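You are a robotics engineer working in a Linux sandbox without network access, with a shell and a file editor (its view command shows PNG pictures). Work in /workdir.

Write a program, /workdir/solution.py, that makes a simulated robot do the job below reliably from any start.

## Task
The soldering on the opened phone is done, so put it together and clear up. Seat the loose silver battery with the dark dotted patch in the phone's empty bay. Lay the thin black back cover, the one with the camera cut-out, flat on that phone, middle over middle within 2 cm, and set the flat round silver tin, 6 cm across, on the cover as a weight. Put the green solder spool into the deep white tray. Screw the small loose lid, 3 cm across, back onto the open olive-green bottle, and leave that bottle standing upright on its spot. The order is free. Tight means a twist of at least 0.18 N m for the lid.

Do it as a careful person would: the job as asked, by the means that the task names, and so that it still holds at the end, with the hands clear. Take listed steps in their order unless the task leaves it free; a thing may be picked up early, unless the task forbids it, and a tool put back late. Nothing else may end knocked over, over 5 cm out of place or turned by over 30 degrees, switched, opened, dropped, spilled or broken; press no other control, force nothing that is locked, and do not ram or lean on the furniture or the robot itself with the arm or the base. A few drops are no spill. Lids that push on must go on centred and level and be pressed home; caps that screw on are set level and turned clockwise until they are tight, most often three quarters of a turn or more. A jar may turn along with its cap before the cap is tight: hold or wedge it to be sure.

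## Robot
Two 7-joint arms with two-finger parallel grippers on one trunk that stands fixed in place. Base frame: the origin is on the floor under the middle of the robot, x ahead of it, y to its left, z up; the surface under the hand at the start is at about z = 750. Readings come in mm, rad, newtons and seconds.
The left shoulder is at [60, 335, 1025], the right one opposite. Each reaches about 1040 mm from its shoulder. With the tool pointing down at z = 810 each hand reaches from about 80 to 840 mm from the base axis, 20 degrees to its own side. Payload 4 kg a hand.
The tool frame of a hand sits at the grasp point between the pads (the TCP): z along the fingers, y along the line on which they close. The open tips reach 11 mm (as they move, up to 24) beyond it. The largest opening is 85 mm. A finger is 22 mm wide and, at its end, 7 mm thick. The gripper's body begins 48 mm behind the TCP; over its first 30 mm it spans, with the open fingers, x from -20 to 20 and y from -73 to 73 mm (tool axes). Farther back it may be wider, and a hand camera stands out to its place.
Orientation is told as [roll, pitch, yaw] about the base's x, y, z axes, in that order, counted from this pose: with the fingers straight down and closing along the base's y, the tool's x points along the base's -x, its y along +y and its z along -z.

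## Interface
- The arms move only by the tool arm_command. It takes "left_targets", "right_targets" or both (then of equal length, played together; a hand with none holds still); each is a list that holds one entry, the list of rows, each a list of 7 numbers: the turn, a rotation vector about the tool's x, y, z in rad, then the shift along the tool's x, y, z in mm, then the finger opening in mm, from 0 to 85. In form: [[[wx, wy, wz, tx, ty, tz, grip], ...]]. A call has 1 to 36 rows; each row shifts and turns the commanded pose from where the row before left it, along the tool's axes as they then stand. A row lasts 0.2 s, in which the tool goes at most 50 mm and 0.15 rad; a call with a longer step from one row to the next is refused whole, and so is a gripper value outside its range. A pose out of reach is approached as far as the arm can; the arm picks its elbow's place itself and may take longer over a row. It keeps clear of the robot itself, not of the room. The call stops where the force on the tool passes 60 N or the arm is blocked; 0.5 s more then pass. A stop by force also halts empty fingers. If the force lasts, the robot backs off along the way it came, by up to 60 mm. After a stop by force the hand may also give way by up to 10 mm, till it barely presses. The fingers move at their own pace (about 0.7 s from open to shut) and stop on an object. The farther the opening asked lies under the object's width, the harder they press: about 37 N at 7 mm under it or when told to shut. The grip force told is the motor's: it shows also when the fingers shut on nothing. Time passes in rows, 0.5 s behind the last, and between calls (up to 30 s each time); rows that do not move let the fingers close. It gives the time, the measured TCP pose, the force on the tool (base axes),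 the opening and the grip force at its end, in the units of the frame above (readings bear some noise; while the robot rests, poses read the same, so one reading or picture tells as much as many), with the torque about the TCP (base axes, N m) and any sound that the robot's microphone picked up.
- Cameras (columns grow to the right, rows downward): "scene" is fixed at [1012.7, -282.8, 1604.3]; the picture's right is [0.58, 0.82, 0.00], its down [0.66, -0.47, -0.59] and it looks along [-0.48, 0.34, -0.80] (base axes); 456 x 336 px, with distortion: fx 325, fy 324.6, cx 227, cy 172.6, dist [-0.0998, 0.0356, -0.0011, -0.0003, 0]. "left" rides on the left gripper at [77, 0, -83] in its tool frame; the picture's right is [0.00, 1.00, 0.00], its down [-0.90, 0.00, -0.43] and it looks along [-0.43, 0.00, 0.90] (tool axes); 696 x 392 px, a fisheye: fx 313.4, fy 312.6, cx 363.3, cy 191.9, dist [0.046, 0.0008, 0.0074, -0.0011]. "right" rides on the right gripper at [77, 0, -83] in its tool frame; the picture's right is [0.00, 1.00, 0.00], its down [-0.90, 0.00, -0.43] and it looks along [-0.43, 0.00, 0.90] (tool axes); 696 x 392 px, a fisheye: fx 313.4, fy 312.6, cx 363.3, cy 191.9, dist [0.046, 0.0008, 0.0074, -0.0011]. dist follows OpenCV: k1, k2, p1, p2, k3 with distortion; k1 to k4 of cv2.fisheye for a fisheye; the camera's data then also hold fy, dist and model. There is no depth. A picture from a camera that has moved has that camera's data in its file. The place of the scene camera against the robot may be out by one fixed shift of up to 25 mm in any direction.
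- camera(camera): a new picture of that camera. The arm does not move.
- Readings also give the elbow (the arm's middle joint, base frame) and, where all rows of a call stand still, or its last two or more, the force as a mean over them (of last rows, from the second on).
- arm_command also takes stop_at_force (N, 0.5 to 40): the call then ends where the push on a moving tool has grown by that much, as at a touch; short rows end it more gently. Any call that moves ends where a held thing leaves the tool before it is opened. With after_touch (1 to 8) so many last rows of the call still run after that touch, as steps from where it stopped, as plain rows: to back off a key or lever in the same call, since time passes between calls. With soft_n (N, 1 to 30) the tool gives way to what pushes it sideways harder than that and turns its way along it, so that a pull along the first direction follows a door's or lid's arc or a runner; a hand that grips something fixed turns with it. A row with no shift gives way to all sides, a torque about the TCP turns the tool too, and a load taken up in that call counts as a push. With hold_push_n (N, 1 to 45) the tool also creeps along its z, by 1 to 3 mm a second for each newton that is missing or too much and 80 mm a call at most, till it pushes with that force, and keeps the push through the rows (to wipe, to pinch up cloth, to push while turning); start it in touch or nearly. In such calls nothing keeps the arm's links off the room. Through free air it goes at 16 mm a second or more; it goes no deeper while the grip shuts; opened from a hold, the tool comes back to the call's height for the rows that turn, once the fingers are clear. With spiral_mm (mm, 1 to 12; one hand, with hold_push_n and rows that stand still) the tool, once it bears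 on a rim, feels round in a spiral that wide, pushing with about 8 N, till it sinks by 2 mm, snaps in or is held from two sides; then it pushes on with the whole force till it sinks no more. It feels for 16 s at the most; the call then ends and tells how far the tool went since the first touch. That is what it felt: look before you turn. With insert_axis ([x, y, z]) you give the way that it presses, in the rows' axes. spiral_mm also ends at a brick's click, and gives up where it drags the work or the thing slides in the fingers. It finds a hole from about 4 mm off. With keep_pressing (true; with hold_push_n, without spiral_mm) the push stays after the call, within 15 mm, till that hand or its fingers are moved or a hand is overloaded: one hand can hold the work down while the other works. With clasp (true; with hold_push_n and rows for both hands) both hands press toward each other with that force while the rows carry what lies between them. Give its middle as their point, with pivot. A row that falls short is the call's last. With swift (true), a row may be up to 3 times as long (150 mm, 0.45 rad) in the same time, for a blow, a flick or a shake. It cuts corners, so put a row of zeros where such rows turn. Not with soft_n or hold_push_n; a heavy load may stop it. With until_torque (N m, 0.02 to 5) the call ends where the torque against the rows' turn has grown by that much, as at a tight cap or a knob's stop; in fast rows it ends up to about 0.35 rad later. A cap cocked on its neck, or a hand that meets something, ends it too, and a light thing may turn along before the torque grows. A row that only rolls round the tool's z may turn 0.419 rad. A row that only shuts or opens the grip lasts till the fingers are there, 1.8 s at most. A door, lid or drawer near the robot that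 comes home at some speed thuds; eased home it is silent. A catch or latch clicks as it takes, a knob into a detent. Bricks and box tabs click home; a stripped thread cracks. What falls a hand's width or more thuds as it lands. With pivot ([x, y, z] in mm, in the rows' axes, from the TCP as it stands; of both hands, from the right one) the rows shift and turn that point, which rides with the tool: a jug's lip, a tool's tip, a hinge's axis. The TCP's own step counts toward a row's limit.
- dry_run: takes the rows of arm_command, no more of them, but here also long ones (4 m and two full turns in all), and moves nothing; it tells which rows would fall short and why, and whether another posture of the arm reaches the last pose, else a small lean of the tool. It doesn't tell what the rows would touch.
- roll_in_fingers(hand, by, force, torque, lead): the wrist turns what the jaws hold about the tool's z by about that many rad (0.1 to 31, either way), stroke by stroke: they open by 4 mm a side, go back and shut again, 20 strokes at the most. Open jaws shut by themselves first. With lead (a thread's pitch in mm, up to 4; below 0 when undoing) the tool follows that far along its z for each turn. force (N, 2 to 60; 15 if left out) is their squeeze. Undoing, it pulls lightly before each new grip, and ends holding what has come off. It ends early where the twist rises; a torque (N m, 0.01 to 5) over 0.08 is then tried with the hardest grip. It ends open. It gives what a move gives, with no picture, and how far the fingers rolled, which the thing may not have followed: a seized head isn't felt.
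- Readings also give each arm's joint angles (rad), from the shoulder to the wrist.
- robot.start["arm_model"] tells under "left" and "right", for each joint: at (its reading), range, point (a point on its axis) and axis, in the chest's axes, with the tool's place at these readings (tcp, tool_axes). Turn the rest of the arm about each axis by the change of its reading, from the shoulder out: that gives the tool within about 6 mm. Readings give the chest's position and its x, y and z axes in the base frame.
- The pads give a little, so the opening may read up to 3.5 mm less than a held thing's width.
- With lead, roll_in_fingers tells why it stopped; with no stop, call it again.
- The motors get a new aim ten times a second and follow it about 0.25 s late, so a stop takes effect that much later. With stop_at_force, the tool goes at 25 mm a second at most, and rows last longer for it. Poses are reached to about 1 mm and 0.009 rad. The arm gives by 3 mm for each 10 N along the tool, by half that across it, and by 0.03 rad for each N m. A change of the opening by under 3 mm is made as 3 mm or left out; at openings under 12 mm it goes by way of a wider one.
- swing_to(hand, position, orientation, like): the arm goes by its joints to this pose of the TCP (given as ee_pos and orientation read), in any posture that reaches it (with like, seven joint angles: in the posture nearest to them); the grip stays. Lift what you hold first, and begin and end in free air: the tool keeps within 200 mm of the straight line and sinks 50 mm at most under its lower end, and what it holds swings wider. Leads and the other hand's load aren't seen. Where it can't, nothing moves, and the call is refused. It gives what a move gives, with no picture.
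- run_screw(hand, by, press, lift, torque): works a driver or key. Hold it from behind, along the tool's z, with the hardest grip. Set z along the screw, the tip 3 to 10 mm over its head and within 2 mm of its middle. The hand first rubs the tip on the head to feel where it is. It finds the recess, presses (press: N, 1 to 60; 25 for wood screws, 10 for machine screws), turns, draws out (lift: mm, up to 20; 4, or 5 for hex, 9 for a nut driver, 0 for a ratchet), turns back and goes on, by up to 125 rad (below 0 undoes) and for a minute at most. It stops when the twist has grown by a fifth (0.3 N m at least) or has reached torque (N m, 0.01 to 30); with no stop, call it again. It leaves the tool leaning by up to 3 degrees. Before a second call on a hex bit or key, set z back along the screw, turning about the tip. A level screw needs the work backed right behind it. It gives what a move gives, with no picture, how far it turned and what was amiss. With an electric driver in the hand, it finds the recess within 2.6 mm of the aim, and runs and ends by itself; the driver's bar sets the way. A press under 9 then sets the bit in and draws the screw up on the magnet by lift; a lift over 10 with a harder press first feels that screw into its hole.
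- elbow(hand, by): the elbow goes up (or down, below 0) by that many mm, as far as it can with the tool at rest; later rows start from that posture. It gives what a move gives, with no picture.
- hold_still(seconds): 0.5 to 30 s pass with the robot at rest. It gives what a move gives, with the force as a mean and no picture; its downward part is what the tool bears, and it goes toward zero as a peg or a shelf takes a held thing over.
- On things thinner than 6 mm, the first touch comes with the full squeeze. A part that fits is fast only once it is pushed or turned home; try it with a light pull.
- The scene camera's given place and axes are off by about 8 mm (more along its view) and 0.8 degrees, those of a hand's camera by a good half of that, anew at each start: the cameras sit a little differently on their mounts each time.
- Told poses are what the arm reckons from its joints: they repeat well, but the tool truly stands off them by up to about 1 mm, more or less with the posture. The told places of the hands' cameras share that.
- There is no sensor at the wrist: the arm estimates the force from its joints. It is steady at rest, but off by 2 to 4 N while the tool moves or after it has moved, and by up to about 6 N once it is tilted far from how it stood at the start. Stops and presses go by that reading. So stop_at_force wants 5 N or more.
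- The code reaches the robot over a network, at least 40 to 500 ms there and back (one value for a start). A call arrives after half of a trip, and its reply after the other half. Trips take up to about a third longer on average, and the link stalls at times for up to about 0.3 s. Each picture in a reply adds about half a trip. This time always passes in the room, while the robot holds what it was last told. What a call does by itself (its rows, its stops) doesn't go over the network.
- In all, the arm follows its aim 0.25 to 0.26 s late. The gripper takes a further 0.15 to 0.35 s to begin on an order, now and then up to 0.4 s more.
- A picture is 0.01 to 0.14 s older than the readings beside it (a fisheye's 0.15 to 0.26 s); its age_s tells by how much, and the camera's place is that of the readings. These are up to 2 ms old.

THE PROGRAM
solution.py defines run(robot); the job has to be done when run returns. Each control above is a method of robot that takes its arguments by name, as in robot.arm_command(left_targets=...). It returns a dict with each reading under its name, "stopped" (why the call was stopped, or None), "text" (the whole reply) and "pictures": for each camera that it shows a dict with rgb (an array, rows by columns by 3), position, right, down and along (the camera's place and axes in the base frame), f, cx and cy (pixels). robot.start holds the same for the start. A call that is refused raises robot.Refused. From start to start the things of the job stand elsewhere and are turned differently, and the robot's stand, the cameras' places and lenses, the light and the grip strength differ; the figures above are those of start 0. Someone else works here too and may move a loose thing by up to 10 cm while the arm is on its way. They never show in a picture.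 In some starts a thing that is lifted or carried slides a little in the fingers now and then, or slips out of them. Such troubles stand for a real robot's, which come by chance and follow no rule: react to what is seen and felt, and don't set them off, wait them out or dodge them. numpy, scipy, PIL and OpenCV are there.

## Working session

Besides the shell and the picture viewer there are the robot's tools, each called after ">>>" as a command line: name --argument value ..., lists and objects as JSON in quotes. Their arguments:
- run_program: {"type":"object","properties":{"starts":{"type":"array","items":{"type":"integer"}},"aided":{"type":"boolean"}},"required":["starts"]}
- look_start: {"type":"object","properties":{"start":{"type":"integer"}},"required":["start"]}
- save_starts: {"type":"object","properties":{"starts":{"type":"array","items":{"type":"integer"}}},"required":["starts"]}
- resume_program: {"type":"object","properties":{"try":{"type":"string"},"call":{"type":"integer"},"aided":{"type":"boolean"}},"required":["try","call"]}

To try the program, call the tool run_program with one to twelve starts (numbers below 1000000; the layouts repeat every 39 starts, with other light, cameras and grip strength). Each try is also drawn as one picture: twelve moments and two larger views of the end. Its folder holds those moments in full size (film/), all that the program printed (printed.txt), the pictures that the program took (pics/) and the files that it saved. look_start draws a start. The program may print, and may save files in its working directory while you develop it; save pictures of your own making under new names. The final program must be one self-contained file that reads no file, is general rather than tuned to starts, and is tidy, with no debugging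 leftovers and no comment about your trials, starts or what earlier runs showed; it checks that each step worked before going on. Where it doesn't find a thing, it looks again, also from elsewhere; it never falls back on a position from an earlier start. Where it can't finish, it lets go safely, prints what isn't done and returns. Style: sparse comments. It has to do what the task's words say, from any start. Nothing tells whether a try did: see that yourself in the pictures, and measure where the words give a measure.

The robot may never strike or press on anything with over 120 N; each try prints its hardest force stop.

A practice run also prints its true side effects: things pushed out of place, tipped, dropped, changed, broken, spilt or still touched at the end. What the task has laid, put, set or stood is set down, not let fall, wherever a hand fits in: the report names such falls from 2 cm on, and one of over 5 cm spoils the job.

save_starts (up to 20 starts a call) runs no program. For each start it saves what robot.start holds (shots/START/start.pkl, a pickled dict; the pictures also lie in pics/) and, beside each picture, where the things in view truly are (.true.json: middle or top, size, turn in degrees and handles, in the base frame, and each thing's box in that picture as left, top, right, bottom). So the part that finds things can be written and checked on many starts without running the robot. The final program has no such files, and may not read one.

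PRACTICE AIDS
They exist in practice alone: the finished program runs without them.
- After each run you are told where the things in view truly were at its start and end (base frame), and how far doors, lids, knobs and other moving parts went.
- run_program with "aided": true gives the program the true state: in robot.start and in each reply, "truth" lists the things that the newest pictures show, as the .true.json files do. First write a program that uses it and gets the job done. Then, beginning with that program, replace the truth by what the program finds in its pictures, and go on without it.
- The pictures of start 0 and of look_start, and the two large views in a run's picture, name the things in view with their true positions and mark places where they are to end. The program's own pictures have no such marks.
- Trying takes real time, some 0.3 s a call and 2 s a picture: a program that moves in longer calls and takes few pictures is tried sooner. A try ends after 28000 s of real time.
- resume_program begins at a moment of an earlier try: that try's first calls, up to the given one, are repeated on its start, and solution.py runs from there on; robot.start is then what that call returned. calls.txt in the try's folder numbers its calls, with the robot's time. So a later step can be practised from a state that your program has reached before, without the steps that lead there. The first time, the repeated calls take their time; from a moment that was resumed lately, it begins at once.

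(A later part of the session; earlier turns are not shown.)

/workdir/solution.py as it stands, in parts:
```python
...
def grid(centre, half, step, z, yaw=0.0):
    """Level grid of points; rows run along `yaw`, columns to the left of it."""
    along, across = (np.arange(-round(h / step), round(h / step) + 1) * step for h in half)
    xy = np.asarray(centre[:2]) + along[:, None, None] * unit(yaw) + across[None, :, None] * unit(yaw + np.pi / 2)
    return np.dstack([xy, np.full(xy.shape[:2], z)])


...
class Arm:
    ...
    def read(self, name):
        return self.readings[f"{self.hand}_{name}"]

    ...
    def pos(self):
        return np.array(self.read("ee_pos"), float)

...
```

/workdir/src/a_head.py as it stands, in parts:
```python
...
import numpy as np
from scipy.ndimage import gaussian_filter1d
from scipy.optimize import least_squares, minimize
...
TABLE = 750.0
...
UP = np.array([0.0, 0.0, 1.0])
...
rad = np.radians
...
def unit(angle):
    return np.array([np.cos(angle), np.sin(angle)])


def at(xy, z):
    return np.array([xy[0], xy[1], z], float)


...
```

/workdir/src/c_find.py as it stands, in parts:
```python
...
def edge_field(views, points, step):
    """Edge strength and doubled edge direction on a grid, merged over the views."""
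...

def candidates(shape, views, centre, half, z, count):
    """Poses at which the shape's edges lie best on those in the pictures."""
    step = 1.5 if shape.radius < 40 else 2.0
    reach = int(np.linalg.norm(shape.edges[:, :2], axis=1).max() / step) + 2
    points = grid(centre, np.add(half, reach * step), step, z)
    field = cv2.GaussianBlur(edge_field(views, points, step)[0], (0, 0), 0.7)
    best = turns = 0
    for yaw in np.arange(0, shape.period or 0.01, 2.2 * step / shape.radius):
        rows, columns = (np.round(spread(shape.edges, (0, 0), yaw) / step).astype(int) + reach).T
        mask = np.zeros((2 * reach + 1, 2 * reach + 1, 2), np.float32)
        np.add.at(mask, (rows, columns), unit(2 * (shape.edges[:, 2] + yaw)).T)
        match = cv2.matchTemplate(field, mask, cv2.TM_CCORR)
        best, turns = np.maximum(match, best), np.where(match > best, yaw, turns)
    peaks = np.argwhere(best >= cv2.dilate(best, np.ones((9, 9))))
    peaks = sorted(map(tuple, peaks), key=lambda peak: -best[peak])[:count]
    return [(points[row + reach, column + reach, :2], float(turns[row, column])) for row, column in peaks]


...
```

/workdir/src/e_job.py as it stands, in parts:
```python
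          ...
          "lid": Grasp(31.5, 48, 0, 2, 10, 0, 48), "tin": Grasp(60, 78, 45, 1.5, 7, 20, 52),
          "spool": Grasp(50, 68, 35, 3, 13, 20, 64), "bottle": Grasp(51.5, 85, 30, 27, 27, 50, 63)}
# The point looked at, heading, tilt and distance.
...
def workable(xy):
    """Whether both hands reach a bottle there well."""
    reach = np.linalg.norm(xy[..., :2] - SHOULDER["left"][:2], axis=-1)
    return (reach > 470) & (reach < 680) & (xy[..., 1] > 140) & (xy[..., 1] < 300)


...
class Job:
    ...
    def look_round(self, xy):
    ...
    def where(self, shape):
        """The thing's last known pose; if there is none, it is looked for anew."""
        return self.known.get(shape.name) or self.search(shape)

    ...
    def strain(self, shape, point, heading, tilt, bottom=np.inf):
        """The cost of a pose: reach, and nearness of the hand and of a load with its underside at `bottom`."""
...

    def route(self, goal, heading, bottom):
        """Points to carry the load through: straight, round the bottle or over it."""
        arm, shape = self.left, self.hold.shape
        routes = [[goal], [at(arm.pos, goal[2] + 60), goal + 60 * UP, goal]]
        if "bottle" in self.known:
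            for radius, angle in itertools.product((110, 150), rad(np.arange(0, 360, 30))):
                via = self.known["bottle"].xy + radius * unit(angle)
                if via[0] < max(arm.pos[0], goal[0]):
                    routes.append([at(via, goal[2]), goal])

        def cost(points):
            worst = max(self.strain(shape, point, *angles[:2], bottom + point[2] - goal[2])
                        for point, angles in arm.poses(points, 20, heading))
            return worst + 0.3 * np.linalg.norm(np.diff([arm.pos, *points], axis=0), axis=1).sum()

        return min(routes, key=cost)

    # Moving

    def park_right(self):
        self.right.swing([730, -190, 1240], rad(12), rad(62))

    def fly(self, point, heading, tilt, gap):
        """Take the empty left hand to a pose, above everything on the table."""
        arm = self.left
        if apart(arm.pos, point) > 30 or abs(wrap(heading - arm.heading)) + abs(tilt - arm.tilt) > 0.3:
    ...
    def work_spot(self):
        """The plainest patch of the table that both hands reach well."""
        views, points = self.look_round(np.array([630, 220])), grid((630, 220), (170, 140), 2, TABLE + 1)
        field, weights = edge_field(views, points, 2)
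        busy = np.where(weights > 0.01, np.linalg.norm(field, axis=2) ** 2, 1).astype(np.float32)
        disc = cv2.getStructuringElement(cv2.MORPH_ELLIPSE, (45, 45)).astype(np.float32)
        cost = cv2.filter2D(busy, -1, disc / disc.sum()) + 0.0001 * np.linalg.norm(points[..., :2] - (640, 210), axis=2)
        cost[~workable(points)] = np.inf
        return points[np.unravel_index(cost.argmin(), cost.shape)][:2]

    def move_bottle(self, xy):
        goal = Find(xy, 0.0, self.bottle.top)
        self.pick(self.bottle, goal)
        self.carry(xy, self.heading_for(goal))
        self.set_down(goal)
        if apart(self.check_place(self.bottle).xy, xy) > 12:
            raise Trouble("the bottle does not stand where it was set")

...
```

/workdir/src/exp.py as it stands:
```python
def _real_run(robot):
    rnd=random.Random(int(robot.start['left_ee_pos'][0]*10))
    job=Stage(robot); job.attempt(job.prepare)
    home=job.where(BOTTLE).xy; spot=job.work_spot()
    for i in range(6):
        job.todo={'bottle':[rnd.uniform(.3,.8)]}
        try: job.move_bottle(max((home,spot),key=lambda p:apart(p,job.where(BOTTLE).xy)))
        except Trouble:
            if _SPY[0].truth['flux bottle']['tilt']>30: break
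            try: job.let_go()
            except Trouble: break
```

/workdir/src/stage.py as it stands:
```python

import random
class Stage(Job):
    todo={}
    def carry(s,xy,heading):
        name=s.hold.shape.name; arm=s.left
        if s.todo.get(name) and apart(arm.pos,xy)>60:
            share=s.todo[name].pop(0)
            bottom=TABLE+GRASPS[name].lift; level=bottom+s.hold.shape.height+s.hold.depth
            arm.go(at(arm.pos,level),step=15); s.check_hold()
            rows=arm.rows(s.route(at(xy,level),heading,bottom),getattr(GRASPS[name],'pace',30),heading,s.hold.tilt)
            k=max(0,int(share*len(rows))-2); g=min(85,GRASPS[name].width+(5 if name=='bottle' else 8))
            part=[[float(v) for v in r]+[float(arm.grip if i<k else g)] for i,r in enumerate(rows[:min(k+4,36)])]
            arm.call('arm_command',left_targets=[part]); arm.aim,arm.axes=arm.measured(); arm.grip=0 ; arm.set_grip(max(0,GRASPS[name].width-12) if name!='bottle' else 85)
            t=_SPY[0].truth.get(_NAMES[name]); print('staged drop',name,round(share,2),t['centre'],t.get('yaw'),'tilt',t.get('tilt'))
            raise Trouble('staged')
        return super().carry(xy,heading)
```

>>> run_program --starts '[32,36,37]' --aided true

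```text
start 32: the program ran to its end; ended at 69 s after 39 calls; force stops 0; side effects: flux bottle tipped; flux bottle was pushed out of place; picture: runs/035_start32/film.png
truly, at the start (base frame, mm): phone battery middle [600.0, 230.0, 754.0], turned -90.0 degrees; phone battery bay top [424.0, -55.0, 755.0], turned -90.0 degrees; back cover middle [550.0, 53.0, 765.0], turned -85.0 degrees; opened phone middle [424.0, -37.0, 756.0], turned -90.0 degrees; alcohol pad tin middle [892.0, 199.0, 757.0], turned -66.0 degrees; solder spool middle [526.0, 205.0, 765.0], turned -89.0 degrees; white tray top [729.0, -183.0, 753.0], turned -90.0 degrees; flux bottle middle [776.0, 27.0, 791.0], turned 30.0 degrees; lamp head middle [471.0, -280.0, 1115.0], turned to -0.0 degrees (shut 0.0, open 50.0); gooseneck lamp middle [511.0, -331.0, 947.0], turned -90.0 degrees; fan rotor middle [543.0, -258.0, 782.0], turned to 0.0 degrees (shut 0.0, open 360.0); small cooling fan middle [551.0, -257.0, 770.0], turned -91.0 degrees; precision screwdriver middle [459.0, -183.0, 762.0], turned 15.0 degrees; crumpled tissue middle [554.0, -122.0, 763.0]; tweezers leg middle [478.0, -175.0, 755.0], turned to -0.0 degrees (shut 0.0, open 4.0); tweezers middle [470.0, -178.0, 755.0], turned -130.0 degrees
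truly, at the end (base frame, mm): phone battery middle [600.0, 230.0, 754.0], turned -90.0 degrees; phone battery bay top [424.0, -55.0, 755.0], turned -90.0 degrees; back cover middle [550.0, 53.0, 765.0], turned -85.0 degrees; opened phone middle [424.0, -37.0, 756.0], turned -90.0 degrees; alcohol pad tin middle [892.0, 199.0, 757.0], turned -66.0 degrees; solder spool middle [526.0, 205.0, 765.0], turned -89.0 degrees; white tray top [729.0, -183.0, 753.0], turned -90.0 degrees; flux bottle middle [722.0, -14.0, 776.0], turned -40.0 degrees; cleaning sponge middle [800.0, 200.0, 761.0]; desolder wick reel middle [643.0, 50.0, 766.0], turned -80.0 degrees; board holder middle [615.0, 74.0, 764.0], turned -90.0 degrees; sim card middle [618.0, -4.0, 753.0], turned -98.0 degrees; rosin pot middle [629.0, -32.0, 758.0], turned -90.0 degrees; toothbrush middle [805.0, 340.0, 758.0], turned -86.0 degrees; phone case middle [512.0, 56.0, 758.0], turned -85.0 degrees; lid middle [1000.0, 100.0, 860.0], turned -90.0 degrees
truly, parts that move: lamp head turns from 0 (shut) to 50 (open) degrees: -0 at the start, -0 to -0 on the way, -0 at the end; fan rotor turns from 0 (shut) to 360 (open) degrees: 0 at the start, 0 to 0 on the way, 0 at the end; tweezers leg turns from 0 (shut) to 4 (open) degrees: -0 at the start, -0 to -0 on the way, -0 at the end; secondary mouse button turns from 0 (shut) to 2 (open) degrees: -0 at the start, -0 to -0 on the way, -0 at the end; mouse wheel turns from 0 (shut) to 360 (open) degrees: -0 at the start, -0 to -0 on the way, -0 at the end; primary mouse button turns from 0 (shut) to 2 (open) degrees: -0 at the start, -0 to -0 on the way, -0 at the end; holder jaw slides from 0 (shut) to 35 (open) mm: -0 at the start, -0 to -0 on the way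, -0 at the end; heating plate switch slides from 0 (shut) to 8 (open) mm: -0 at the start, -0 to -0 on the way, -0 at the end
staged drop bottle 0.36 [722.0, -14.0, 776.0] -40.0 tilt 90
t 68.7

start 36: the program ran to its end; ended at 144 s after 79 calls; force stops 0; side effects: flux bottle tipped; flux bottle was pushed out of place; picture: runs/035_start36/film.png
truly, at the start (base frame, mm): phone battery middle [616.0, 221.0, 754.0], turned -71.0 degrees; phone battery bay top [424.0, -55.0, 755.0], turned -90.0 degrees; back cover middle [550.0, 54.0, 765.0], turned -85.0 degrees; opened phone middle [424.0, -36.0, 756.0], turned -90.0 degrees; alcohol pad tin middle [747.0, 10.0, 757.0], turned -118.0 degrees; solder spool middle [493.0, 230.0, 765.0], turned -110.0 degrees; white tray top [729.0, -183.0, 753.0], turned -90.0 degrees; flux bottle middle [932.0, 42.0, 791.0], turned 3.0 degrees; lamp head middle [471.0, -280.0, 1115.0], turned to -0.0 degrees (shut 0.0, open 50.0); gooseneck lamp middle [511.0, -330.0, 947.0], turned -90.0 degrees; mouse wheel middle [453.0, 326.0, 777.0], turned to -0.0 degrees (shut 0.0, open 360.0); secondary mouse button middle [455.0, 309.0, 771.0], turned to -0.0 degrees (shut 0.0, open 2.0); primary mouse button middle [456.0, 343.0, 771.0], turned to -0.0 degrees (shut 0.0, open 2.0); computer mouse middle [425.0, 327.0, 771.0], turned -91.0 degrees; job sheet middle [514.0, 340.0, 752.0], its own corners [[455.0, 405.0, 750.0], [434.0, 303.0, 752.0], [572.0, 275.0, 752.0], [593.0, 377.0, 752.0]], 100% lying open; mouse pad middle [505.0, 265.0, 751.0], turned -90.0 degrees
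truly, at the end (base frame, mm): phone battery middle [616.0, 221.0, 754.0], turned -71.0 degrees; phone battery bay top [424.0, -55.0, 755.0], turned -90.0 degrees; back cover middle [550.0, 54.0, 765.0], turned -85.0 degrees; opened phone middle [424.0, -36.0, 756.0], turned -90.0 degrees; alcohol pad tin middle [747.0, 10.0, 757.0], turned -118.0 degrees; solder spool middle [493.0, 230.0, 765.0], turned -110.0 degrees; white tray top [729.0, -183.0, 753.0], turned -90.0 degrees; flux bottle middle [734.0, 178.0, 776.0], turned 101.0 degrees; cleaning sponge middle [800.0, 199.0, 761.0]; toothbrush middle [805.0, 340.0, 758.0], turned -86.0 degrees; board holder middle [615.0, 74.0, 764.0], turned -90.0 degrees; desolder wick reel middle [642.0, 50.0, 766.0], turned -80.0 degrees; mouse pad middle [505.0, 265.0, 751.0], turned -90.0 degrees; job sheet middle [514.0, 340.0, 752.0], its own corners [[455.0, 405.0, 750.0], [434.0, 303.0, 752.0], [572.0, 275.0, 752.0], [593.0, 377.0, 752.0]], 100% lying open; sim card middle [619.0, -4.0, 753.0], turned -98.0 degrees; secondary mouse button middle [455.0, 309.0, 771.0], turned to -0.0 degrees (shut 0.0, open 2.0)
truly, parts that move: lamp head turns from 0 (shut) to 50 (open) degrees: -0 at the start, -0 to -0 on the way, -0 at the end; mouse wheel turns from 0 (shut) to 360 (open) degrees: -0 at the start, -0 to -0 on the way, -0 at the end; secondary mouse button turns from 0 (shut) to 2 (open) degrees: -0 at the start, -0 to -0 on the way, -0 at the end; primary mouse button turns from 0 (shut) to 2 (open) degrees: -0 at the start, -0 to -0 on the way, -0 at the end; heating plate switch slides from 0 (shut) to 8 (open) mm: -0 at the start, -0 to -0 on the way, -0 at the end; holder jaw slides from 0 (shut) to 35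 (open) mm: -0 at the start, -0 to -0 on the way, -0 at the end; heat dial turns from 0 (shut) to 180 (open) degrees: 0 at the start, 0 to 0 on the way, 0 at the end
staged drop bottle 0.53 [835.0, 122.0, 791.0] 7.0 tilt 0
staged drop bottle 0.76 [734.0, 178.0, 776.0] 101.0 tilt 90
t 144.1

start 37: the program ran to its end; ended at 76 s after 39 calls; force stops 0; side effects: flux bottle tipped; flux bottle was pushed out of place; picture: runs/035_start37/film.png
truly, at the start (base frame, mm): phone battery middle [571.0, 260.0, 754.0], turned 16.0 degrees; phone battery bay top [424.0, -5.0, 755.0], turned -90.0 degrees; back cover middle [550.0, 103.0, 765.0], turned -85.0 degrees; opened phone middle [424.0, 13.0, 756.0], turned -90.0 degrees; alcohol pad tin middle [782.0, 40.0, 757.0], turned 87.0 degrees; solder spool middle [475.0, 239.0, 765.0], turned 74.0 degrees; white tray top [729.0, -133.0, 753.0], turned -90.0 degrees; flux bottle middle [913.0, 22.0, 791.0], turned -127.0 degrees; lamp head middle [471.0, -230.0, 1115.0], turned to -0.0 degrees (shut 0.0, open 50.0); gooseneck lamp middle [511.0, -281.0, 947.0], turned -90.0 degrees; fan rotor middle [543.0, -208.0, 782.0], turned to 0.0 degrees (shut 0.0, open 360.0); lamp switch middle [534.0, -281.0, 800.0], slid to -0.0 (shut 0.0, open 6.0); small cooling fan middle [551.0, -207.0, 770.0], turned -91.0 degrees; precision screwdriver middle [459.0, -133.0, 762.0], turned 15.0 degrees; cap of the white glue tube middle [602.0, -178.0, 767.0], turned -150.0 degrees; screwdriver swivel cap middle [471.0, -194.0, 760.0], turned to -7.6 degrees (shut 0.0, open 360.0)
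truly, at the end (base frame, mm): phone battery middle [571.0, 260.0, 754.0], turned 16.0 degrees; phone battery bay top [424.0, -5.0, 755.0], turned -90.0 degrees; back cover middle [550.0, 103.0, 765.0], turned -85.0 degrees; opened phone middle [424.0, 13.0, 756.0], turned -90.0 degrees; alcohol pad tin middle [782.0, 40.0, 757.0], turned 87.0 degrees; white tray top [729.0, -133.0, 753.0], turned -90.0 degrees; flux bottle middle [908.0, 74.0, 776.0], turned -109.0 degrees; cleaning sponge middle [800.0, 250.0, 761.0]; desolder wick reel middle [643.0, 100.0, 766.0], turned -80.0 degrees; board holder middle [615.0, 124.0, 764.0], turned -90.0 degrees; rosin pot middle [629.0, 18.0, 758.0], turned -90.0 degrees; lid middle [1000.0, 150.0, 860.0], turned -90.0 degrees; alcohol bottle middle [1000.0, 150.0, 806.0], turned -90.0 degrees; toothbrush middle [805.0, 390.0, 758.0], turned -86.0 degrees; needle cap middle [1011.0, 297.0, 798.0], turned -90.0 degrees; small plastic cup middle [1000.0, 50.0, 770.0], turned -90.0 degrees
truly, parts that move: lamp head turns from 0 (shut) to 50 (open) degrees: -0 at the start, -0 to -0 on the way, -0 at the end; fan rotor turns from 0 (shut) to 360 (open) degrees: 0 at the start, 0 to 0 on the way, 0 at the end; lamp switch slides from 0 (shut) to 6 (open) mm: -0 at the start, -0 to -0 on the way, -0 at the end; screwdriver swivel cap turns from 0 (shut) to 360 (open) degrees: -7.6 at the start, -7.6 to -7.6 on the way, -7.6 at the end; tweezers leg turns from 0 (shut) to 4 (open) degrees: -0 at the start, -0 to -0 on the way, -0 at the end; mouse wheel turns from 0 (shut) to 360 (open) degrees: -0 at the start, -0 to -0 on the way, -0 at the end; secondary mouse button turns from 0 (shut) to 2 (open) degrees: -0 at the start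, -0 to -0 on the way, -0 at the end; primary mouse button turns from 0 (shut) to 2 (open) degrees: -0 at the start, -0 to -0 on the way, -0 at the end
staged drop bottle 0.53 [908.0, 74.0, 776.0] -109.0 tilt 90
t 76.2
```

```bash
cd /workdir; python - <<'E'
def rep(a,b):
    global s
    assert s.count(a)==1,(s.count(a),a)
    s=s.replace(a,b)
p='src/c_find.py'; s=open(p).read()
rep('''def candidates(shape''','''def untidiness(views, radius):
    """A function of places on the far table: from 0 to 1, how much shows within `radius` of them."""
    points = grid((750, 100), (280, 300), 2, TABLE + 1)
    field, weights = edge_field(views, points, 2)
    busy = np.where(weights > 0.01, np.linalg.norm(field, axis=2) ** 2, 1).astype(np.float32)
    disc = cv2.getStructuringElement(cv2.MORPH_ELLIPSE, (radius, radius)).astype(np.float32)
    busy = cv2.filter2D(busy, -1, disc / disc.sum())
    return lambda places: map_coordinates(busy, (places - points[0, 0])[:, :2].T / 2, order=1, cval=1.0)


def candidates(shape''')
open(p,'w').write(s)
p='src/a_head.py'; s=open(p).read()
rep("import gaussian_filter1d","import gaussian_filter1d, map_coordinates")
open(p,'w').write(s)
p='src/e_job.py'; s=open(p).read()
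rep("27, 27, 50, 63)","27, 27, 50, 25)")
a=s.index('    def route('); b=s.index('    # Moving')
s=s[:a]+'''    def route(self, goal, heading, bottom):
        """Points to carry the load through: straight, round the bottle or over it; the bottle keeps to bare table."""
        arm, shape = self.left, self.hold.shape
        routes = [[goal], [at(arm.pos, goal[2] + 60), goal + 60 * UP, goal]]
        if "bottle" in self.known:
            for radius, angle in itertools.product((110, 150), rad(np.arange(0, 360, 15))):
                via = self.known["bottle"].xy + radius * unit(angle)
                if via[0] < max(arm.pos[0], goal[0]):
                    routes.append([at(via, goal[2]), goal])
        untidy = untidiness(self.overview, 45) if shape is self.bottle else lambda places: 0 * places[:, 0]

        def cost(points):
            poses = list(arm.poses(points, 20, heading))
            worst = max(self.strain(shape, point, *angles[:2], bottom + point[2] - goal[2]) for point, angles in poses)
            length = np.linalg.norm(np.diff([arm.pos, *points], axis=0), axis=1).sum()
            return worst + length * (0.3 + 3 * untidy(np.array([point for point, _ in poses])).mean())

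        return min(routes, key=cost)

'''+s[b:]
a=s.index('        views, points = self.look_round(np.array([630, 220]))'); b=s.index('    def move_bottle')
s=s[:a]+'''        untidy = untidiness(self.look_round(np.array([630, 220])), 45)
        places = grid((630, 220), (170, 140), 2, TABLE).reshape(-1, 3)
        places = places[workable(places)]
        return places[np.argmin(untidy(places) + 0.0001 * np.linalg.norm(places[:, :2] - (640, 210), axis=1)), :2]

'''+s[b:]
open(p,'w').write(s)
E
sed -i 's/grid((750, 100), (280, 300), 2, TABLE + 1)/grid((720, 100), (310, 310), 2, TABLE + 1)/' src/c_find.py
sh mk.sh; cat src/stage.py src/exp.py >> solution.py
```

```text
1280 ../final.py
```

>>> run_program --starts '[32,36,37,3]' --aided true

```text
start 32: the program ran to its end; ended at 167 s after 105 calls; force stops 0; side effects: flux bottle tipped; flux bottle was pushed out of place; picture: runs/036_start32/film.png
truly, at the start (base frame, mm): phone battery middle [600.0, 230.0, 754.0], turned -90.0 degrees; phone battery bay top [424.0, -55.0, 755.0], turned -90.0 degrees; back cover middle [550.0, 53.0, 765.0], turned -85.0 degrees; opened phone middle [424.0, -37.0, 756.0], turned -90.0 degrees; alcohol pad tin middle [892.0, 199.0, 757.0], turned -66.0 degrees; solder spool middle [526.0, 205.0, 765.0], turned -89.0 degrees; white tray top [729.0, -183.0, 753.0], turned -90.0 degrees; flux bottle middle [776.0, 27.0, 791.0], turned 30.0 degrees; lamp head middle [471.0, -280.0, 1115.0], turned to -0.0 degrees (shut 0.0, open 50.0); gooseneck lamp middle [511.0, -331.0, 947.0], turned -90.0 degrees; fan rotor middle [543.0, -258.0, 782.0], turned to 0.0 degrees (shut 0.0, open 360.0); small cooling fan middle [551.0, -257.0, 770.0], turned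 -91.0 degrees; precision screwdriver middle [459.0, -183.0, 762.0], turned 15.0 degrees; crumpled tissue middle [554.0, -122.0, 763.0]; tweezers leg middle [478.0, -175.0, 755.0], turned to -0.0 degrees (shut 0.0, open 4.0); tweezers middle [470.0, -178.0, 755.0], turned -130.0 degrees
truly, at the end (base frame, mm): phone battery middle [600.0, 230.0, 754.0], turned -90.0 degrees; phone battery bay top [424.0, -55.0, 755.0], turned -90.0 degrees; back cover middle [550.0, 53.0, 765.0], turned -85.0 degrees; opened phone middle [424.0, -37.0, 756.0], turned -90.0 degrees; alcohol pad tin middle [892.0, 199.0, 757.0], turned -66.0 degrees; white tray top [729.0, -183.0, 753.0], turned -90.0 degrees; flux bottle middle [625.0, 348.0, 778.0], turned 132.0 degrees; cleaning sponge middle [793.0, 199.0, 761.0]; toothbrush middle [805.0, 340.0, 758.0], turned -86.0 degrees; board holder middle [615.0, 74.0, 764.0], turned -90.0 degrees; desolder wick reel middle [643.0, 50.0, 766.0], turned -80.0 degrees; mouse pad middle [506.0, 265.0, 751.0], turned -90.0 degrees; holder jaw middle [615.0, 33.0, 767.0], slid to -0.0 (shut 0.0, open 35.0); job sheet middle [514.0, 340.0, 752.0], its own corners [[455.0, 405.0, 750.0], [435.0, 302.0, 752.0], [572.0, 274.0, 752.0], [593.0, 377.0, 752.0]], 100% lying open; heating plate switch middle [645.0, 470.0, 773.0], slid to -0.0 (shut 0.0, open 8.0); sim card middle [618.0, -4.0, 753.0], turned -98.0 degrees
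truly, parts that move: lamp head turns from 0 (shut) to 50 (open) degrees: -0 at the start, -0 to -0 on the way, -0 at the end; fan rotor turns from 0 (shut) to 360 (open) degrees: 0 at the start, 0 to 0 on the way, 0 at the end; tweezers leg turns from 0 (shut) to 4 (open) degrees: -0 at the start, -0 to -0 on the way, -0 at the end; secondary mouse button turns from 0 (shut) to 2 (open) degrees: -0 at the start, -0 to -0 on the way, -0 at the end; mouse wheel turns from 0 (shut) to 360 (open) degrees: -0 at the start, -0 to -0 on the way, -0 at the end; primary mouse button turns from 0 (shut) to 2 (open) degrees: -0 at the start, -0 to -0 on the way, -0 at the end; holder jaw slides from 0 (shut) to 35 (open) mm: -0 at the start, -0 to -0 on the way, -0 at the end; heating plate switch slides from 0 (shut) to 8 (open) mm: -0 at the start, -0 to -0 on the way, -0 at the end
staged drop bottle 0.36 [767.0, 87.0, 791.0] -33.0 tilt 0
staged drop bottle 0.59 [743.0, 127.0, 791.0] -11.0 tilt 0
staged drop bottle 0.69 [625.0, 348.0, 778.0] 132.0 tilt 90
t 167.3

start 36: the program ran to its end; ended at 364 s after 220 calls; force stops 0; side effects: flux bottle was pushed out of place; picture: runs/036_start36/film.png
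truly, at the start (base frame, mm): phone battery middle [616.0, 221.0, 754.0], turned -71.0 degrees; phone battery bay top [424.0, -55.0, 755.0], turned -90.0 degrees; back cover middle [550.0, 54.0, 765.0], turned -85.0 degrees; opened phone middle [424.0, -36.0, 756.0], turned -90.0 degrees; alcohol pad tin middle [747.0, 10.0, 757.0], turned -118.0 degrees; solder spool middle [493.0, 230.0, 765.0], turned -110.0 degrees; white tray top [729.0, -183.0, 753.0], turned -90.0 degrees; flux bottle middle [932.0, 42.0, 791.0], turned 3.0 degrees; lamp head middle [471.0, -280.0, 1115.0], turned to -0.0 degrees (shut 0.0, open 50.0); gooseneck lamp middle [511.0, -330.0, 947.0], turned -90.0 degrees; mouse wheel middle [453.0, 326.0, 777.0], turned to -0.0 degrees (shut 0.0, open 360.0); secondary mouse button middle [455.0, 309.0, 771.0], turned to -0.0 degrees (shut 0.0, open 2.0); primary mouse button middle [456.0, 343.0, 771.0], turned to -0.0 degrees (shut 0.0, open 2.0); computer mouse middle [425.0, 327.0, 771.0], turned -91.0 degrees; job sheet middle [514.0, 340.0, 752.0], its own corners [[455.0, 405.0, 750.0], [434.0, 303.0, 752.0], [572.0, 275.0, 752.0], [593.0, 377.0, 752.0]], 100% lying open; mouse pad middle [505.0, 265.0, 751.0], turned -90.0 degrees
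truly, at the end (base frame, mm): phone battery middle [616.0, 221.0, 754.0], turned -71.0 degrees; phone battery bay top [424.0, -55.0, 755.0], turned -90.0 degrees; back cover middle [550.0, 54.0, 765.0], turned -85.0 degrees; opened phone middle [424.0, -36.0, 756.0], turned -90.0 degrees; alcohol pad tin middle [747.0, 10.0, 757.0], turned -118.0 degrees; solder spool middle [493.0, 230.0, 765.0], turned -110.0 degrees; white tray top [729.0, -183.0, 753.0], turned -90.0 degrees; flux bottle middle [777.0, 126.0, 791.0], turned -119.0 degrees; phone case middle [512.0, 57.0, 758.0], turned -84.0 degrees; sim card holder middle [498.0, 65.0, 755.0], turned -84.0 degrees; holder jaw middle [615.0, 34.0, 767.0], slid to -0.0 (shut 0.0, open 35.0); board holder middle [615.0, 74.0, 764.0], turned -90.0 degrees; desolder wick reel middle [642.0, 50.0, 766.0], turned -80.0 degrees; lid middle [410.0, 100.0, 758.0], turned -90.0 degrees; sim card middle [619.0, -4.0, 753.0], turned -98.0 degrees; rosin pot middle [629.0, -32.0, 758.0], turned -90.0 degrees
truly, parts that move: lamp head turns from 0 (shut) to 50 (open) degrees: -0 at the start, -0 to -0 on the way, -0 at the end; mouse wheel turns from 0 (shut) to 360 (open) degrees: -0 at the start, -0 to -0 on the way, -0 at the end; secondary mouse button turns from 0 (shut) to 2 (open) degrees: -0 at the start, -0 to -0 on the way, -0 at the end; primary mouse button turns from 0 (shut) to 2 (open) degrees: -0 at the start, -0 to -0 on the way, -0 at the end; heating plate switch slides from 0 (shut) to 8 (open) mm: -0 at the start, -0 to -0 on the way, -0 at the end; holder jaw slides from 0 (shut) to 35 (open) mm: -0 at the start, -0 to -0 on the way, -0 at the end; heat dial turns from 0 (shut) to 180 (open) degrees: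 0 at the start, 0 to 0 on the way, 0 at the end
staged drop bottle 0.53 [800.0, 81.0, 791.0] -32.0 tilt 0
staged drop bottle 0.76 [735.0, 204.0, 791.0] -97.0 tilt 0
staged drop bottle 0.51 [760.0, 104.0, 791.0] -98.0 tilt 0
staged drop bottle 0.6 [847.0, 75.0, 791.0] -106.0 tilt 0
staged drop bottle 0.48 [794.0, 104.0, 791.0] -103.0 tilt 0
staged drop bottle 0.36 [777.0, 126.0, 791.0] -119.0 tilt 0
t 363.6

start 37: the program ran to its end; ended at 78 s after 39 calls; force stops 0; side effects: flux bottle tipped; flux bottle was pushed out of place; picture: runs/036_start37/film.png
truly, at the start (base frame, mm): phone battery middle [571.0, 260.0, 754.0], turned 16.0 degrees; phone battery bay top [424.0, -5.0, 755.0], turned -90.0 degrees; back cover middle [550.0, 103.0, 765.0], turned -85.0 degrees; opened phone middle [424.0, 13.0, 756.0], turned -90.0 degrees; alcohol pad tin middle [782.0, 40.0, 757.0], turned 87.0 degrees; solder spool middle [475.0, 239.0, 765.0], turned 74.0 degrees; white tray top [729.0, -133.0, 753.0], turned -90.0 degrees; flux bottle middle [913.0, 22.0, 791.0], turned -127.0 degrees; lamp head middle [471.0, -230.0, 1115.0], turned to -0.0 degrees (shut 0.0, open 50.0); gooseneck lamp middle [511.0, -281.0, 947.0], turned -90.0 degrees; fan rotor middle [543.0, -208.0, 782.0], turned to 0.0 degrees (shut 0.0, open 360.0); lamp switch middle [534.0, -281.0, 800.0], slid to -0.0 (shut 0.0, open 6.0); small cooling fan middle [551.0, -207.0, 770.0], turned -91.0 degrees; precision screwdriver middle [459.0, -133.0, 762.0], turned 15.0 degrees; cap of the white glue tube middle [602.0, -178.0, 767.0], turned -150.0 degrees; screwdriver swivel cap middle [471.0, -194.0, 760.0], turned to -7.6 degrees (shut 0.0, open 360.0)
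truly, at the end (base frame, mm): phone battery middle [571.0, 260.0, 754.0], turned 16.0 degrees; phone battery bay top [424.0, -5.0, 755.0], turned -90.0 degrees; back cover middle [550.0, 103.0, 765.0], turned -85.0 degrees; opened phone middle [424.0, 13.0, 756.0], turned -90.0 degrees; alcohol pad tin middle [782.0, 40.0, 757.0], turned 87.0 degrees; white tray top [729.0, -133.0, 753.0], turned -90.0 degrees; flux bottle middle [919.0, 95.0, 776.0], turned -108.0 degrees; cleaning sponge middle [800.0, 250.0, 761.0]; desolder wick reel middle [643.0, 100.0, 766.0], turned -80.0 degrees; board holder middle [615.0, 124.0, 764.0], turned -90.0 degrees; alcohol bottle middle [1000.0, 150.0, 806.0], turned -90.0 degrees; lid middle [1000.0, 150.0, 860.0], turned -90.0 degrees; rosin pot middle [629.0, 18.0, 758.0], turned -90.0 degrees; small plastic cup middle [1000.0, 50.0, 770.0], turned -90.0 degrees; needle cap middle [1011.0, 297.0, 798.0], turned -90.0 degrees; needle bottle middle [1000.0, 280.0, 774.0], turned -90.0 degrees
truly, parts that move: lamp head turns from 0 (shut) to 50 (open) degrees: -0 at the start, -0 to -0 on the way, -0 at the end; fan rotor turns from 0 (shut) to 360 (open) degrees: 0 at the start, 0 to 0 on the way, 0 at the end; lamp switch slides from 0 (shut) to 6 (open) mm: -0 at the start, -0 to -0 on the way, -0 at the end; screwdriver swivel cap turns from 0 (shut) to 360 (open) degrees: -7.6 at the start, -7.6 to -7.6 on the way, -7.6 at the end; tweezers leg turns from 0 (shut) to 4 (open) degrees: -0 at the start, -0 to -0 on the way, -0 at the end; mouse wheel turns from 0 (shut) to 360 (open) degrees: -0 at the start, -0 to -0 on the way, -0 at the end; secondary mouse button turns from 0 (shut) to 2 (open) degrees: -0 at the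 start, -0 to -0 on the way, -0 at the end; primary mouse button turns from 0 (shut) to 2 (open) degrees: -0 at the start, -0 to -0 on the way, -0 at the end
staged drop bottle 0.53 [919.0, 95.0, 776.0] -108.0 tilt 90
t 78.0

start 3: the program ran to its end; ended at 71 s after 39 calls; force stops 0; side effects: flux bottle tipped; flux bottle was pushed out of place; picture: runs/036_start3/film.png
truly, at the start (base frame, mm): phone battery middle [600.0, 230.0, 754.0], turned -90.0 degrees; phone battery bay top [424.0, -55.0, 755.0], turned -90.0 degrees; back cover middle [550.0, 53.0, 765.0], turned -85.0 degrees; opened phone middle [424.0, -37.0, 756.0], turned -90.0 degrees; alcohol pad tin middle [807.0, 124.0, 757.0], turned -71.0 degrees; solder spool middle [489.0, 213.0, 765.0], turned -89.0 degrees; white tray top [771.0, -150.0, 753.0], turned -105.0 degrees; flux bottle middle [876.0, 247.0, 791.0], turned -40.0 degrees; lamp head middle [471.0, -280.0, 1115.0], turned to -0.0 degrees (shut 0.0, open 50.0); secondary mouse button middle [455.0, 309.0, 771.0], turned to -0.0 degrees (shut 0.0, open 2.0); opening pick middle [501.0, -104.0, 753.0], turned -123.0 degrees; primary mouse button middle [456.0, 343.0, 771.0], turned to -0.0 degrees (shut 0.0, open 2.0); crumpled tissue middle [554.0, -122.0, 763.0]; silicone repair mat middle [507.0, -77.0, 753.0], turned -90.0 degrees; tweezers middle [470.0, -178.0, 755.0], turned -130.0 degrees; gooseneck lamp middle [511.0, -331.0, 947.0], turned -90.0 degrees
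truly, at the end (base frame, mm): phone battery middle [600.0, 230.0, 754.0], turned -90.0 degrees; phone battery bay top [424.0, -55.0, 755.0], turned -90.0 degrees; back cover middle [550.0, 53.0, 765.0], turned -85.0 degrees; opened phone middle [424.0, -37.0, 756.0], turned -90.0 degrees; alcohol pad tin middle [807.0, 124.0, 757.0], turned -71.0 degrees; solder spool middle [489.0, 213.0, 765.0], turned -89.0 degrees; white tray top [771.0, -150.0, 753.0], turned -105.0 degrees; flux bottle middle [742.0, 255.0, 776.0], turned -84.0 degrees; cleaning sponge middle [800.0, 200.0, 761.0]; toothbrush middle [806.0, 343.0, 758.0], turned -76.0 degrees; board holder middle [615.0, 74.0, 764.0], turned -90.0 degrees; desolder wick reel middle [643.0, 50.0, 766.0], turned -80.0 degrees; mouse pad middle [506.0, 265.0, 751.0], turned -90.0 degrees; job sheet middle [514.0, 340.0, 752.0], its own corners [[455.0, 405.0, 750.0], [435.0, 302.0, 752.0], [572.0, 274.0, 752.0], [593.0, 377.0, 752.0]], 100% lying open; needle cap middle [1011.0, 247.0, 798.0], turned -90.0 degrees; needle bottle middle [1000.0, 230.0, 774.0], turned -90.0 degrees
truly, parts that move: lamp head turns from 0 (shut) to 50 (open) degrees: -0 at the start, -0 to -0 on the way, -0 at the end; secondary mouse button turns from 0 (shut) to 2 (open) degrees: -0 at the start, -0 to -0 on the way, -0 at the end; primary mouse button turns from 0 (shut) to 2 (open) degrees: -0 at the start, -0 to -0 on the way, -0 at the end; mouse wheel turns from 0 (shut) to 360 (open) degrees: -0 at the start, -0 to -0 on the way, -0 at the end; holder jaw slides from 0 (shut) to 35 (open) mm: -0 at the start, -0 to -0 on the way, -0 at the end; heating plate switch slides from 0 (shut) to 8 (open) mm: -0 at the start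, -0 to -0 on the way, -0 at the end; heat dial turns from 0 (shut) to 180 (open) degrees: 0 at the start, 0 to 0 on the way, 0 at the end
staged drop bottle 0.66 [742.0, 255.0, 776.0] -84.0 tilt 90
t 70.6
```

```bash
cd /workdir && ls && cat mk.sh && wc -l src/*.py && ls runs | tail -30
```

```text
cal1.py
ds.py
e1.py
e2.py
e3.py
e4.py
e5.py
e6.py
e7.py
e8.py
fin.py
final.py
j.py
lib.py
mk.sh
pics
pv.py
q0.npy
runs
shots
slide.py
solution.py
src
src_021
src_026
src_028
src_031
start0
t1.py
t10.py
t11.py
t12.py
t13.py
t14.py
t15.py
t16.py
t2.py
t3.py
t4.py
t5.py
t9.py
tab.py
tab.txt
v
xcore.py
cd /workdir/src; cat a_head.py b_view.py c_find.py d_arm.py e_job.py > ../final.py; if [ "$1" = final ]; then cp ../final.py ../solution.py; else cat ../final.py dev.py > ../solution.py; fi; python -c "compile(open('/workdir/solution.py').read(),'s','exec')"; wc -l ../final.py
   66 src/a_head.py
  112 src/b_view.py
  260 src/c_find.py
  116 src/d_arm.py
   50 src/dev.py
  726 src/e_job.py
   11 src/exp.py
   17 src/stage.py
   28 src/x_collect.py
   15 src/x_lid.py
 1401 total
030_start28
030_start30
030_start31
031_start32
031_start33
031_start34
031_start35
031_start36
031_start37
032_start23
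032_start27
032_start29
032_start6
033_start26
033_start28
033_start32
033_start36
033_start37
034_start26
034_start28
034_start32
034_start36
034_start37
035_start32
035_start36
035_start37
036_start3
036_start32
036_start36
036_start37
```

```bash
cd /workdir && cat src/a_head.py src/b_view.py
```

```text
import collections
import contextlib
import copy
import itertools

import cv2
import numpy as np
from scipy.ndimage import gaussian_filter1d, map_coordinates
from scipy.optimize import least_squares, minimize
from scipy.spatial.transform import Rotation

TABLE = 750.0
SHOULDER = {"left": np.array([60.0, 335.0, 1025.0]), "right": np.array([60.0, -335.0, 1025.0])}
WRIST = 309.5
CAMERA = np.array([77.0, 0.0, -83.0])
LEVEL = np.diag([-1.0, 1.0, -1.0])
UP = np.array([0.0, 0.0, 1.0])
STILL = [0.0] * 6
rad = np.radians


class Trouble(Exception):
    """A step did not go as planned."""


class Missing(Trouble):
    """A thing was not found anywhere."""


def wrap(angle):
    return (angle + np.pi) % (2 * np.pi) - np.pi


def unit(angle):
    return np.array([np.cos(angle), np.sin(angle)])


def at(xy, z):
    return np.array([xy[0], xy[1], z], float)


def apart(a, b):
    return float(np.hypot(a[0] - b[0], a[1] - b[1]))


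def bearing(point, hand="left"):
    return float(np.arctan2(point[1] - SHOULDER[hand][1], point[0] - SHOULDER[hand][0]))


def tipped(lean):
    """The turn by a rotation vector that lies level."""
    return Rotation.from_rotvec(at(lean, 0)).as_matrix()


def frame(heading, tilt, roll=0.0):
    """Tool axes whose camera side faces `heading` and whose fingers point that way by `tilt`."""
    x = at(unit(heading) * np.cos(tilt), np.sin(tilt))
    z = at(unit(heading) * np.sin(tilt), -np.cos(tilt))
    return tipped(unit(heading) * roll) @ np.column_stack([x, np.cross(z, x), z])


def tip_depth(gap, tilt=0.0):
    """How far the lowest corner of a finger lies under the TCP."""
    reach = np.interp(gap, [0, 15, 32, 50, 65, 75, 85], [24.1, 24.3, 23.5, 20.8, 17.7, 14.5, 11.0])
    return float(reach * np.cos(tilt) + 11 * np.sin(abs(tilt)))


class View:
    """A hand camera's picture; `mount` corrects its given pose (mrad, then mm, in its own axes)."""

    def __init__(self, picture, gap, mount=(0.0,) * 6, white=(1.0, 1.0, 1.0)):
        self.picture, self.gap = picture, gap
        self.focal = np.array([picture["f"], picture["fy"]])
        self.middle = np.array([picture["cx"], picture["cy"]])
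        given = np.array([picture["right"], picture["down"], picture["along"]], float).T
        turn, shift = Rotation.from_rotvec(np.array(mount[:3]) / 1000).as_matrix(), np.array(mount[3:])
        self.axes = given @ turn
        self.position = np.array(picture["position"], float) + given @ shift
        self.image = np.asarray(picture["rgb"], np.float32) / np.float32(white)
        self.soft = cv2.GaussianBlur(self.image, (0, 0), 0.7)
        self.clear = self.free_pixels(turn, shift)

    def bend(self, angle):
        k, square = self.picture["dist"], angle * angle
        return 1 + square * (k[0] + square * (k[1] + square * (k[2] + square * k[3])))

    def lens(self, local):
        off = np.hypot(local[..., 0], local[..., 1]) + 1e-9
        angle = np.minimum(np.arctan2(off, local[..., 2]), 1.4)
        return local[..., :2] * (angle * self.bend(angle) / off)[..., None] * self.focal + self.middle

    def pixels(self, points):
        return self.lens((np.asarray(points, float) - self.position) @ self.axes)

    def rays(self, pixels):
        """Unit directions in the camera's own axes."""
        flat = (pixels - self.middle) / self.focal
        angle = bent = np.linalg.norm(flat, axis=-1) + 1e-9
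        for _ in range(8):
            angle = bent / self.bend(angle)
        return np.concatenate([flat * (np.sin(angle) / bent)[..., None], np.cos(angle)[..., None]], -1)

    def free_pixels(self, turn, shift):
        """Pixels that show neither the fingers nor the dark edge of the lens."""
        clear = np.zeros(self.image.shape[:2], np.uint8)
        cv2.circle(clear, tuple(int(v) for v in self.middle), 335, 1, -1)
        clear[:3], clear[-3:] = 0, 0
        half, tip = self.gap / 2, tip_depth(self.gap)
        pad = [(half - 1.5, tip + 2), (half + 10, tip + 2), (half - 1.5, tip - 42), (half + 22, tip - 42)]
        link = [(half + 2, tip - 42), (half + 26, tip - 42), (10, -54), (72, -54)]
        to_camera = np.array([[0, 1, 0], [-0.903, 0, -0.43], [-0.43, 0, 0.903]])
        for side, (outline, depth) in itertools.product((-1, 1), ((pad, 14), (link, 21))):
            corners = np.array([(x, side * y, z) for y, z in outline for x in (-depth, depth)])
            local = ((corners - CAMERA) @ to_camera.T - shift) @ turn
            cv2.fillConvexPoly(clear, cv2.convexHull(self.lens(local).astype(np.int32)), 0)
        return clear

    def levelled(self, thing):
        """This view in a world that is turned so that the leaning thing lies level."""
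        view, back, centre = copy.copy(self), tipped(thing.lean).T, at(thing.xy, thing.z)
        view.position, view.axes = centre + back @ (self.position - centre), back @ self.axes
        return view

    def hide(self, points):
        """Leave out the pixels that a held thing with these corners covers."""
        cv2.fillConvexPoly(self.clear, cv2.convexHull(self.pixels(points).astype(np.int32)), 0)

    def sample(self, points, blur=False):
        """Colours at a grid of points, and where these are in view."""
        uv = self.pixels(points).astype(np.float32)
        colours = cv2.remap(self.soft if blur else self.image, uv, None, cv2.INTER_LINEAR, borderMode=cv2.BORDER_REPLICATE)
        return colours, cv2.remap(self.clear, uv, None, cv2.INTER_NEAREST) > 0

    def shows(self, centre, radius):
        """The share of a level square that is in view."""
        return self.sample(grid(centre, (radius, radius), radius / 4, centre[2]))[1].mean()


def grid(centre, half, step, z, yaw=0.0):
    """Level grid of points; rows run along `yaw`, columns to the left of it."""
    along, across = (np.arange(-round(h / step), round(h / step) + 1) * step for h in half)
    xy = np.asarray(centre[:2]) + along[:, None, None] * unit(yaw) + across[None, :, None] * unit(yaw + np.pi / 2)
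    return np.dstack([xy, np.full(xy.shape[:2], z)])


def calibrate(views):
    """The mount error under which the rays to matched features meet best."""
    sift, features = cv2.SIFT_create(1500, contrastThreshold=0.02), []
    points = grid((600, 60), (330, 400), 0.7, TABLE + 6)
    for view in views:
        colours, seen = view.sample(points)
        grey = colours.mean(axis=2)
        grey = np.clip(grey * 200 / np.percentile(grey[seen], 90), 0, 255).astype(np.uint8)
        near = seen & (np.linalg.norm(points - view.position, axis=2) < 460)
        keys, marks = sift.detectAndCompute(grey, cv2.erode(near.astype(np.uint8), np.ones((15, 15))))
        if len(keys) > 10:
            places = points[0, 0] + 0.7 * np.array([(k.pt[1] - 0.25, k.pt[0] - 0.25, 0) for k in keys])
            features.append((view, places, marks, view.rays(view.pixels(places))))
    pairs = []
    for a, b in itertools.combinations(features, 2):
        good = [(m.queryIdx, m.trainIdx) for m, n in cv2.BFMatcher().knnMatch(a[2], b[2], k=2)
                if m.distance < 0.75 * n.distance and apart(a[1][m.queryIdx], b[1][m.trainIdx]) < 35]
        if len(good) >= 8:
            first, second = np.array(good).T
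            pairs.append((a[0], a[3][first], b[0], b[3][second]))

    def misses(mount):
        turn, out = Rotation.from_rotvec(mount[:3] / 1000).as_matrix(), [mount / [8, 8, 8, 4, 4, 4]]
        for a, rays_a, b, rays_b in pairs:
            rays_a, rays_b = rays_a @ (a.axes @ turn).T, rays_b @ (b.axes @ turn).T
            base = b.position - a.position + (b.axes - a.axes) @ mount[3:]
            scale = np.sqrt((np.cross(base, rays_a) ** 2).sum(1) + (np.cross(base, rays_b) ** 2).sum(1))
            out.append(np.cross(rays_a, rays_b) @ base / scale * a.focal[0] / 0.4)
        return np.concatenate(out)

    mount = least_squares(misses, np.zeros(6), loss="soft_l1").x
    return least_squares(misses, mount, loss="cauchy").x
```

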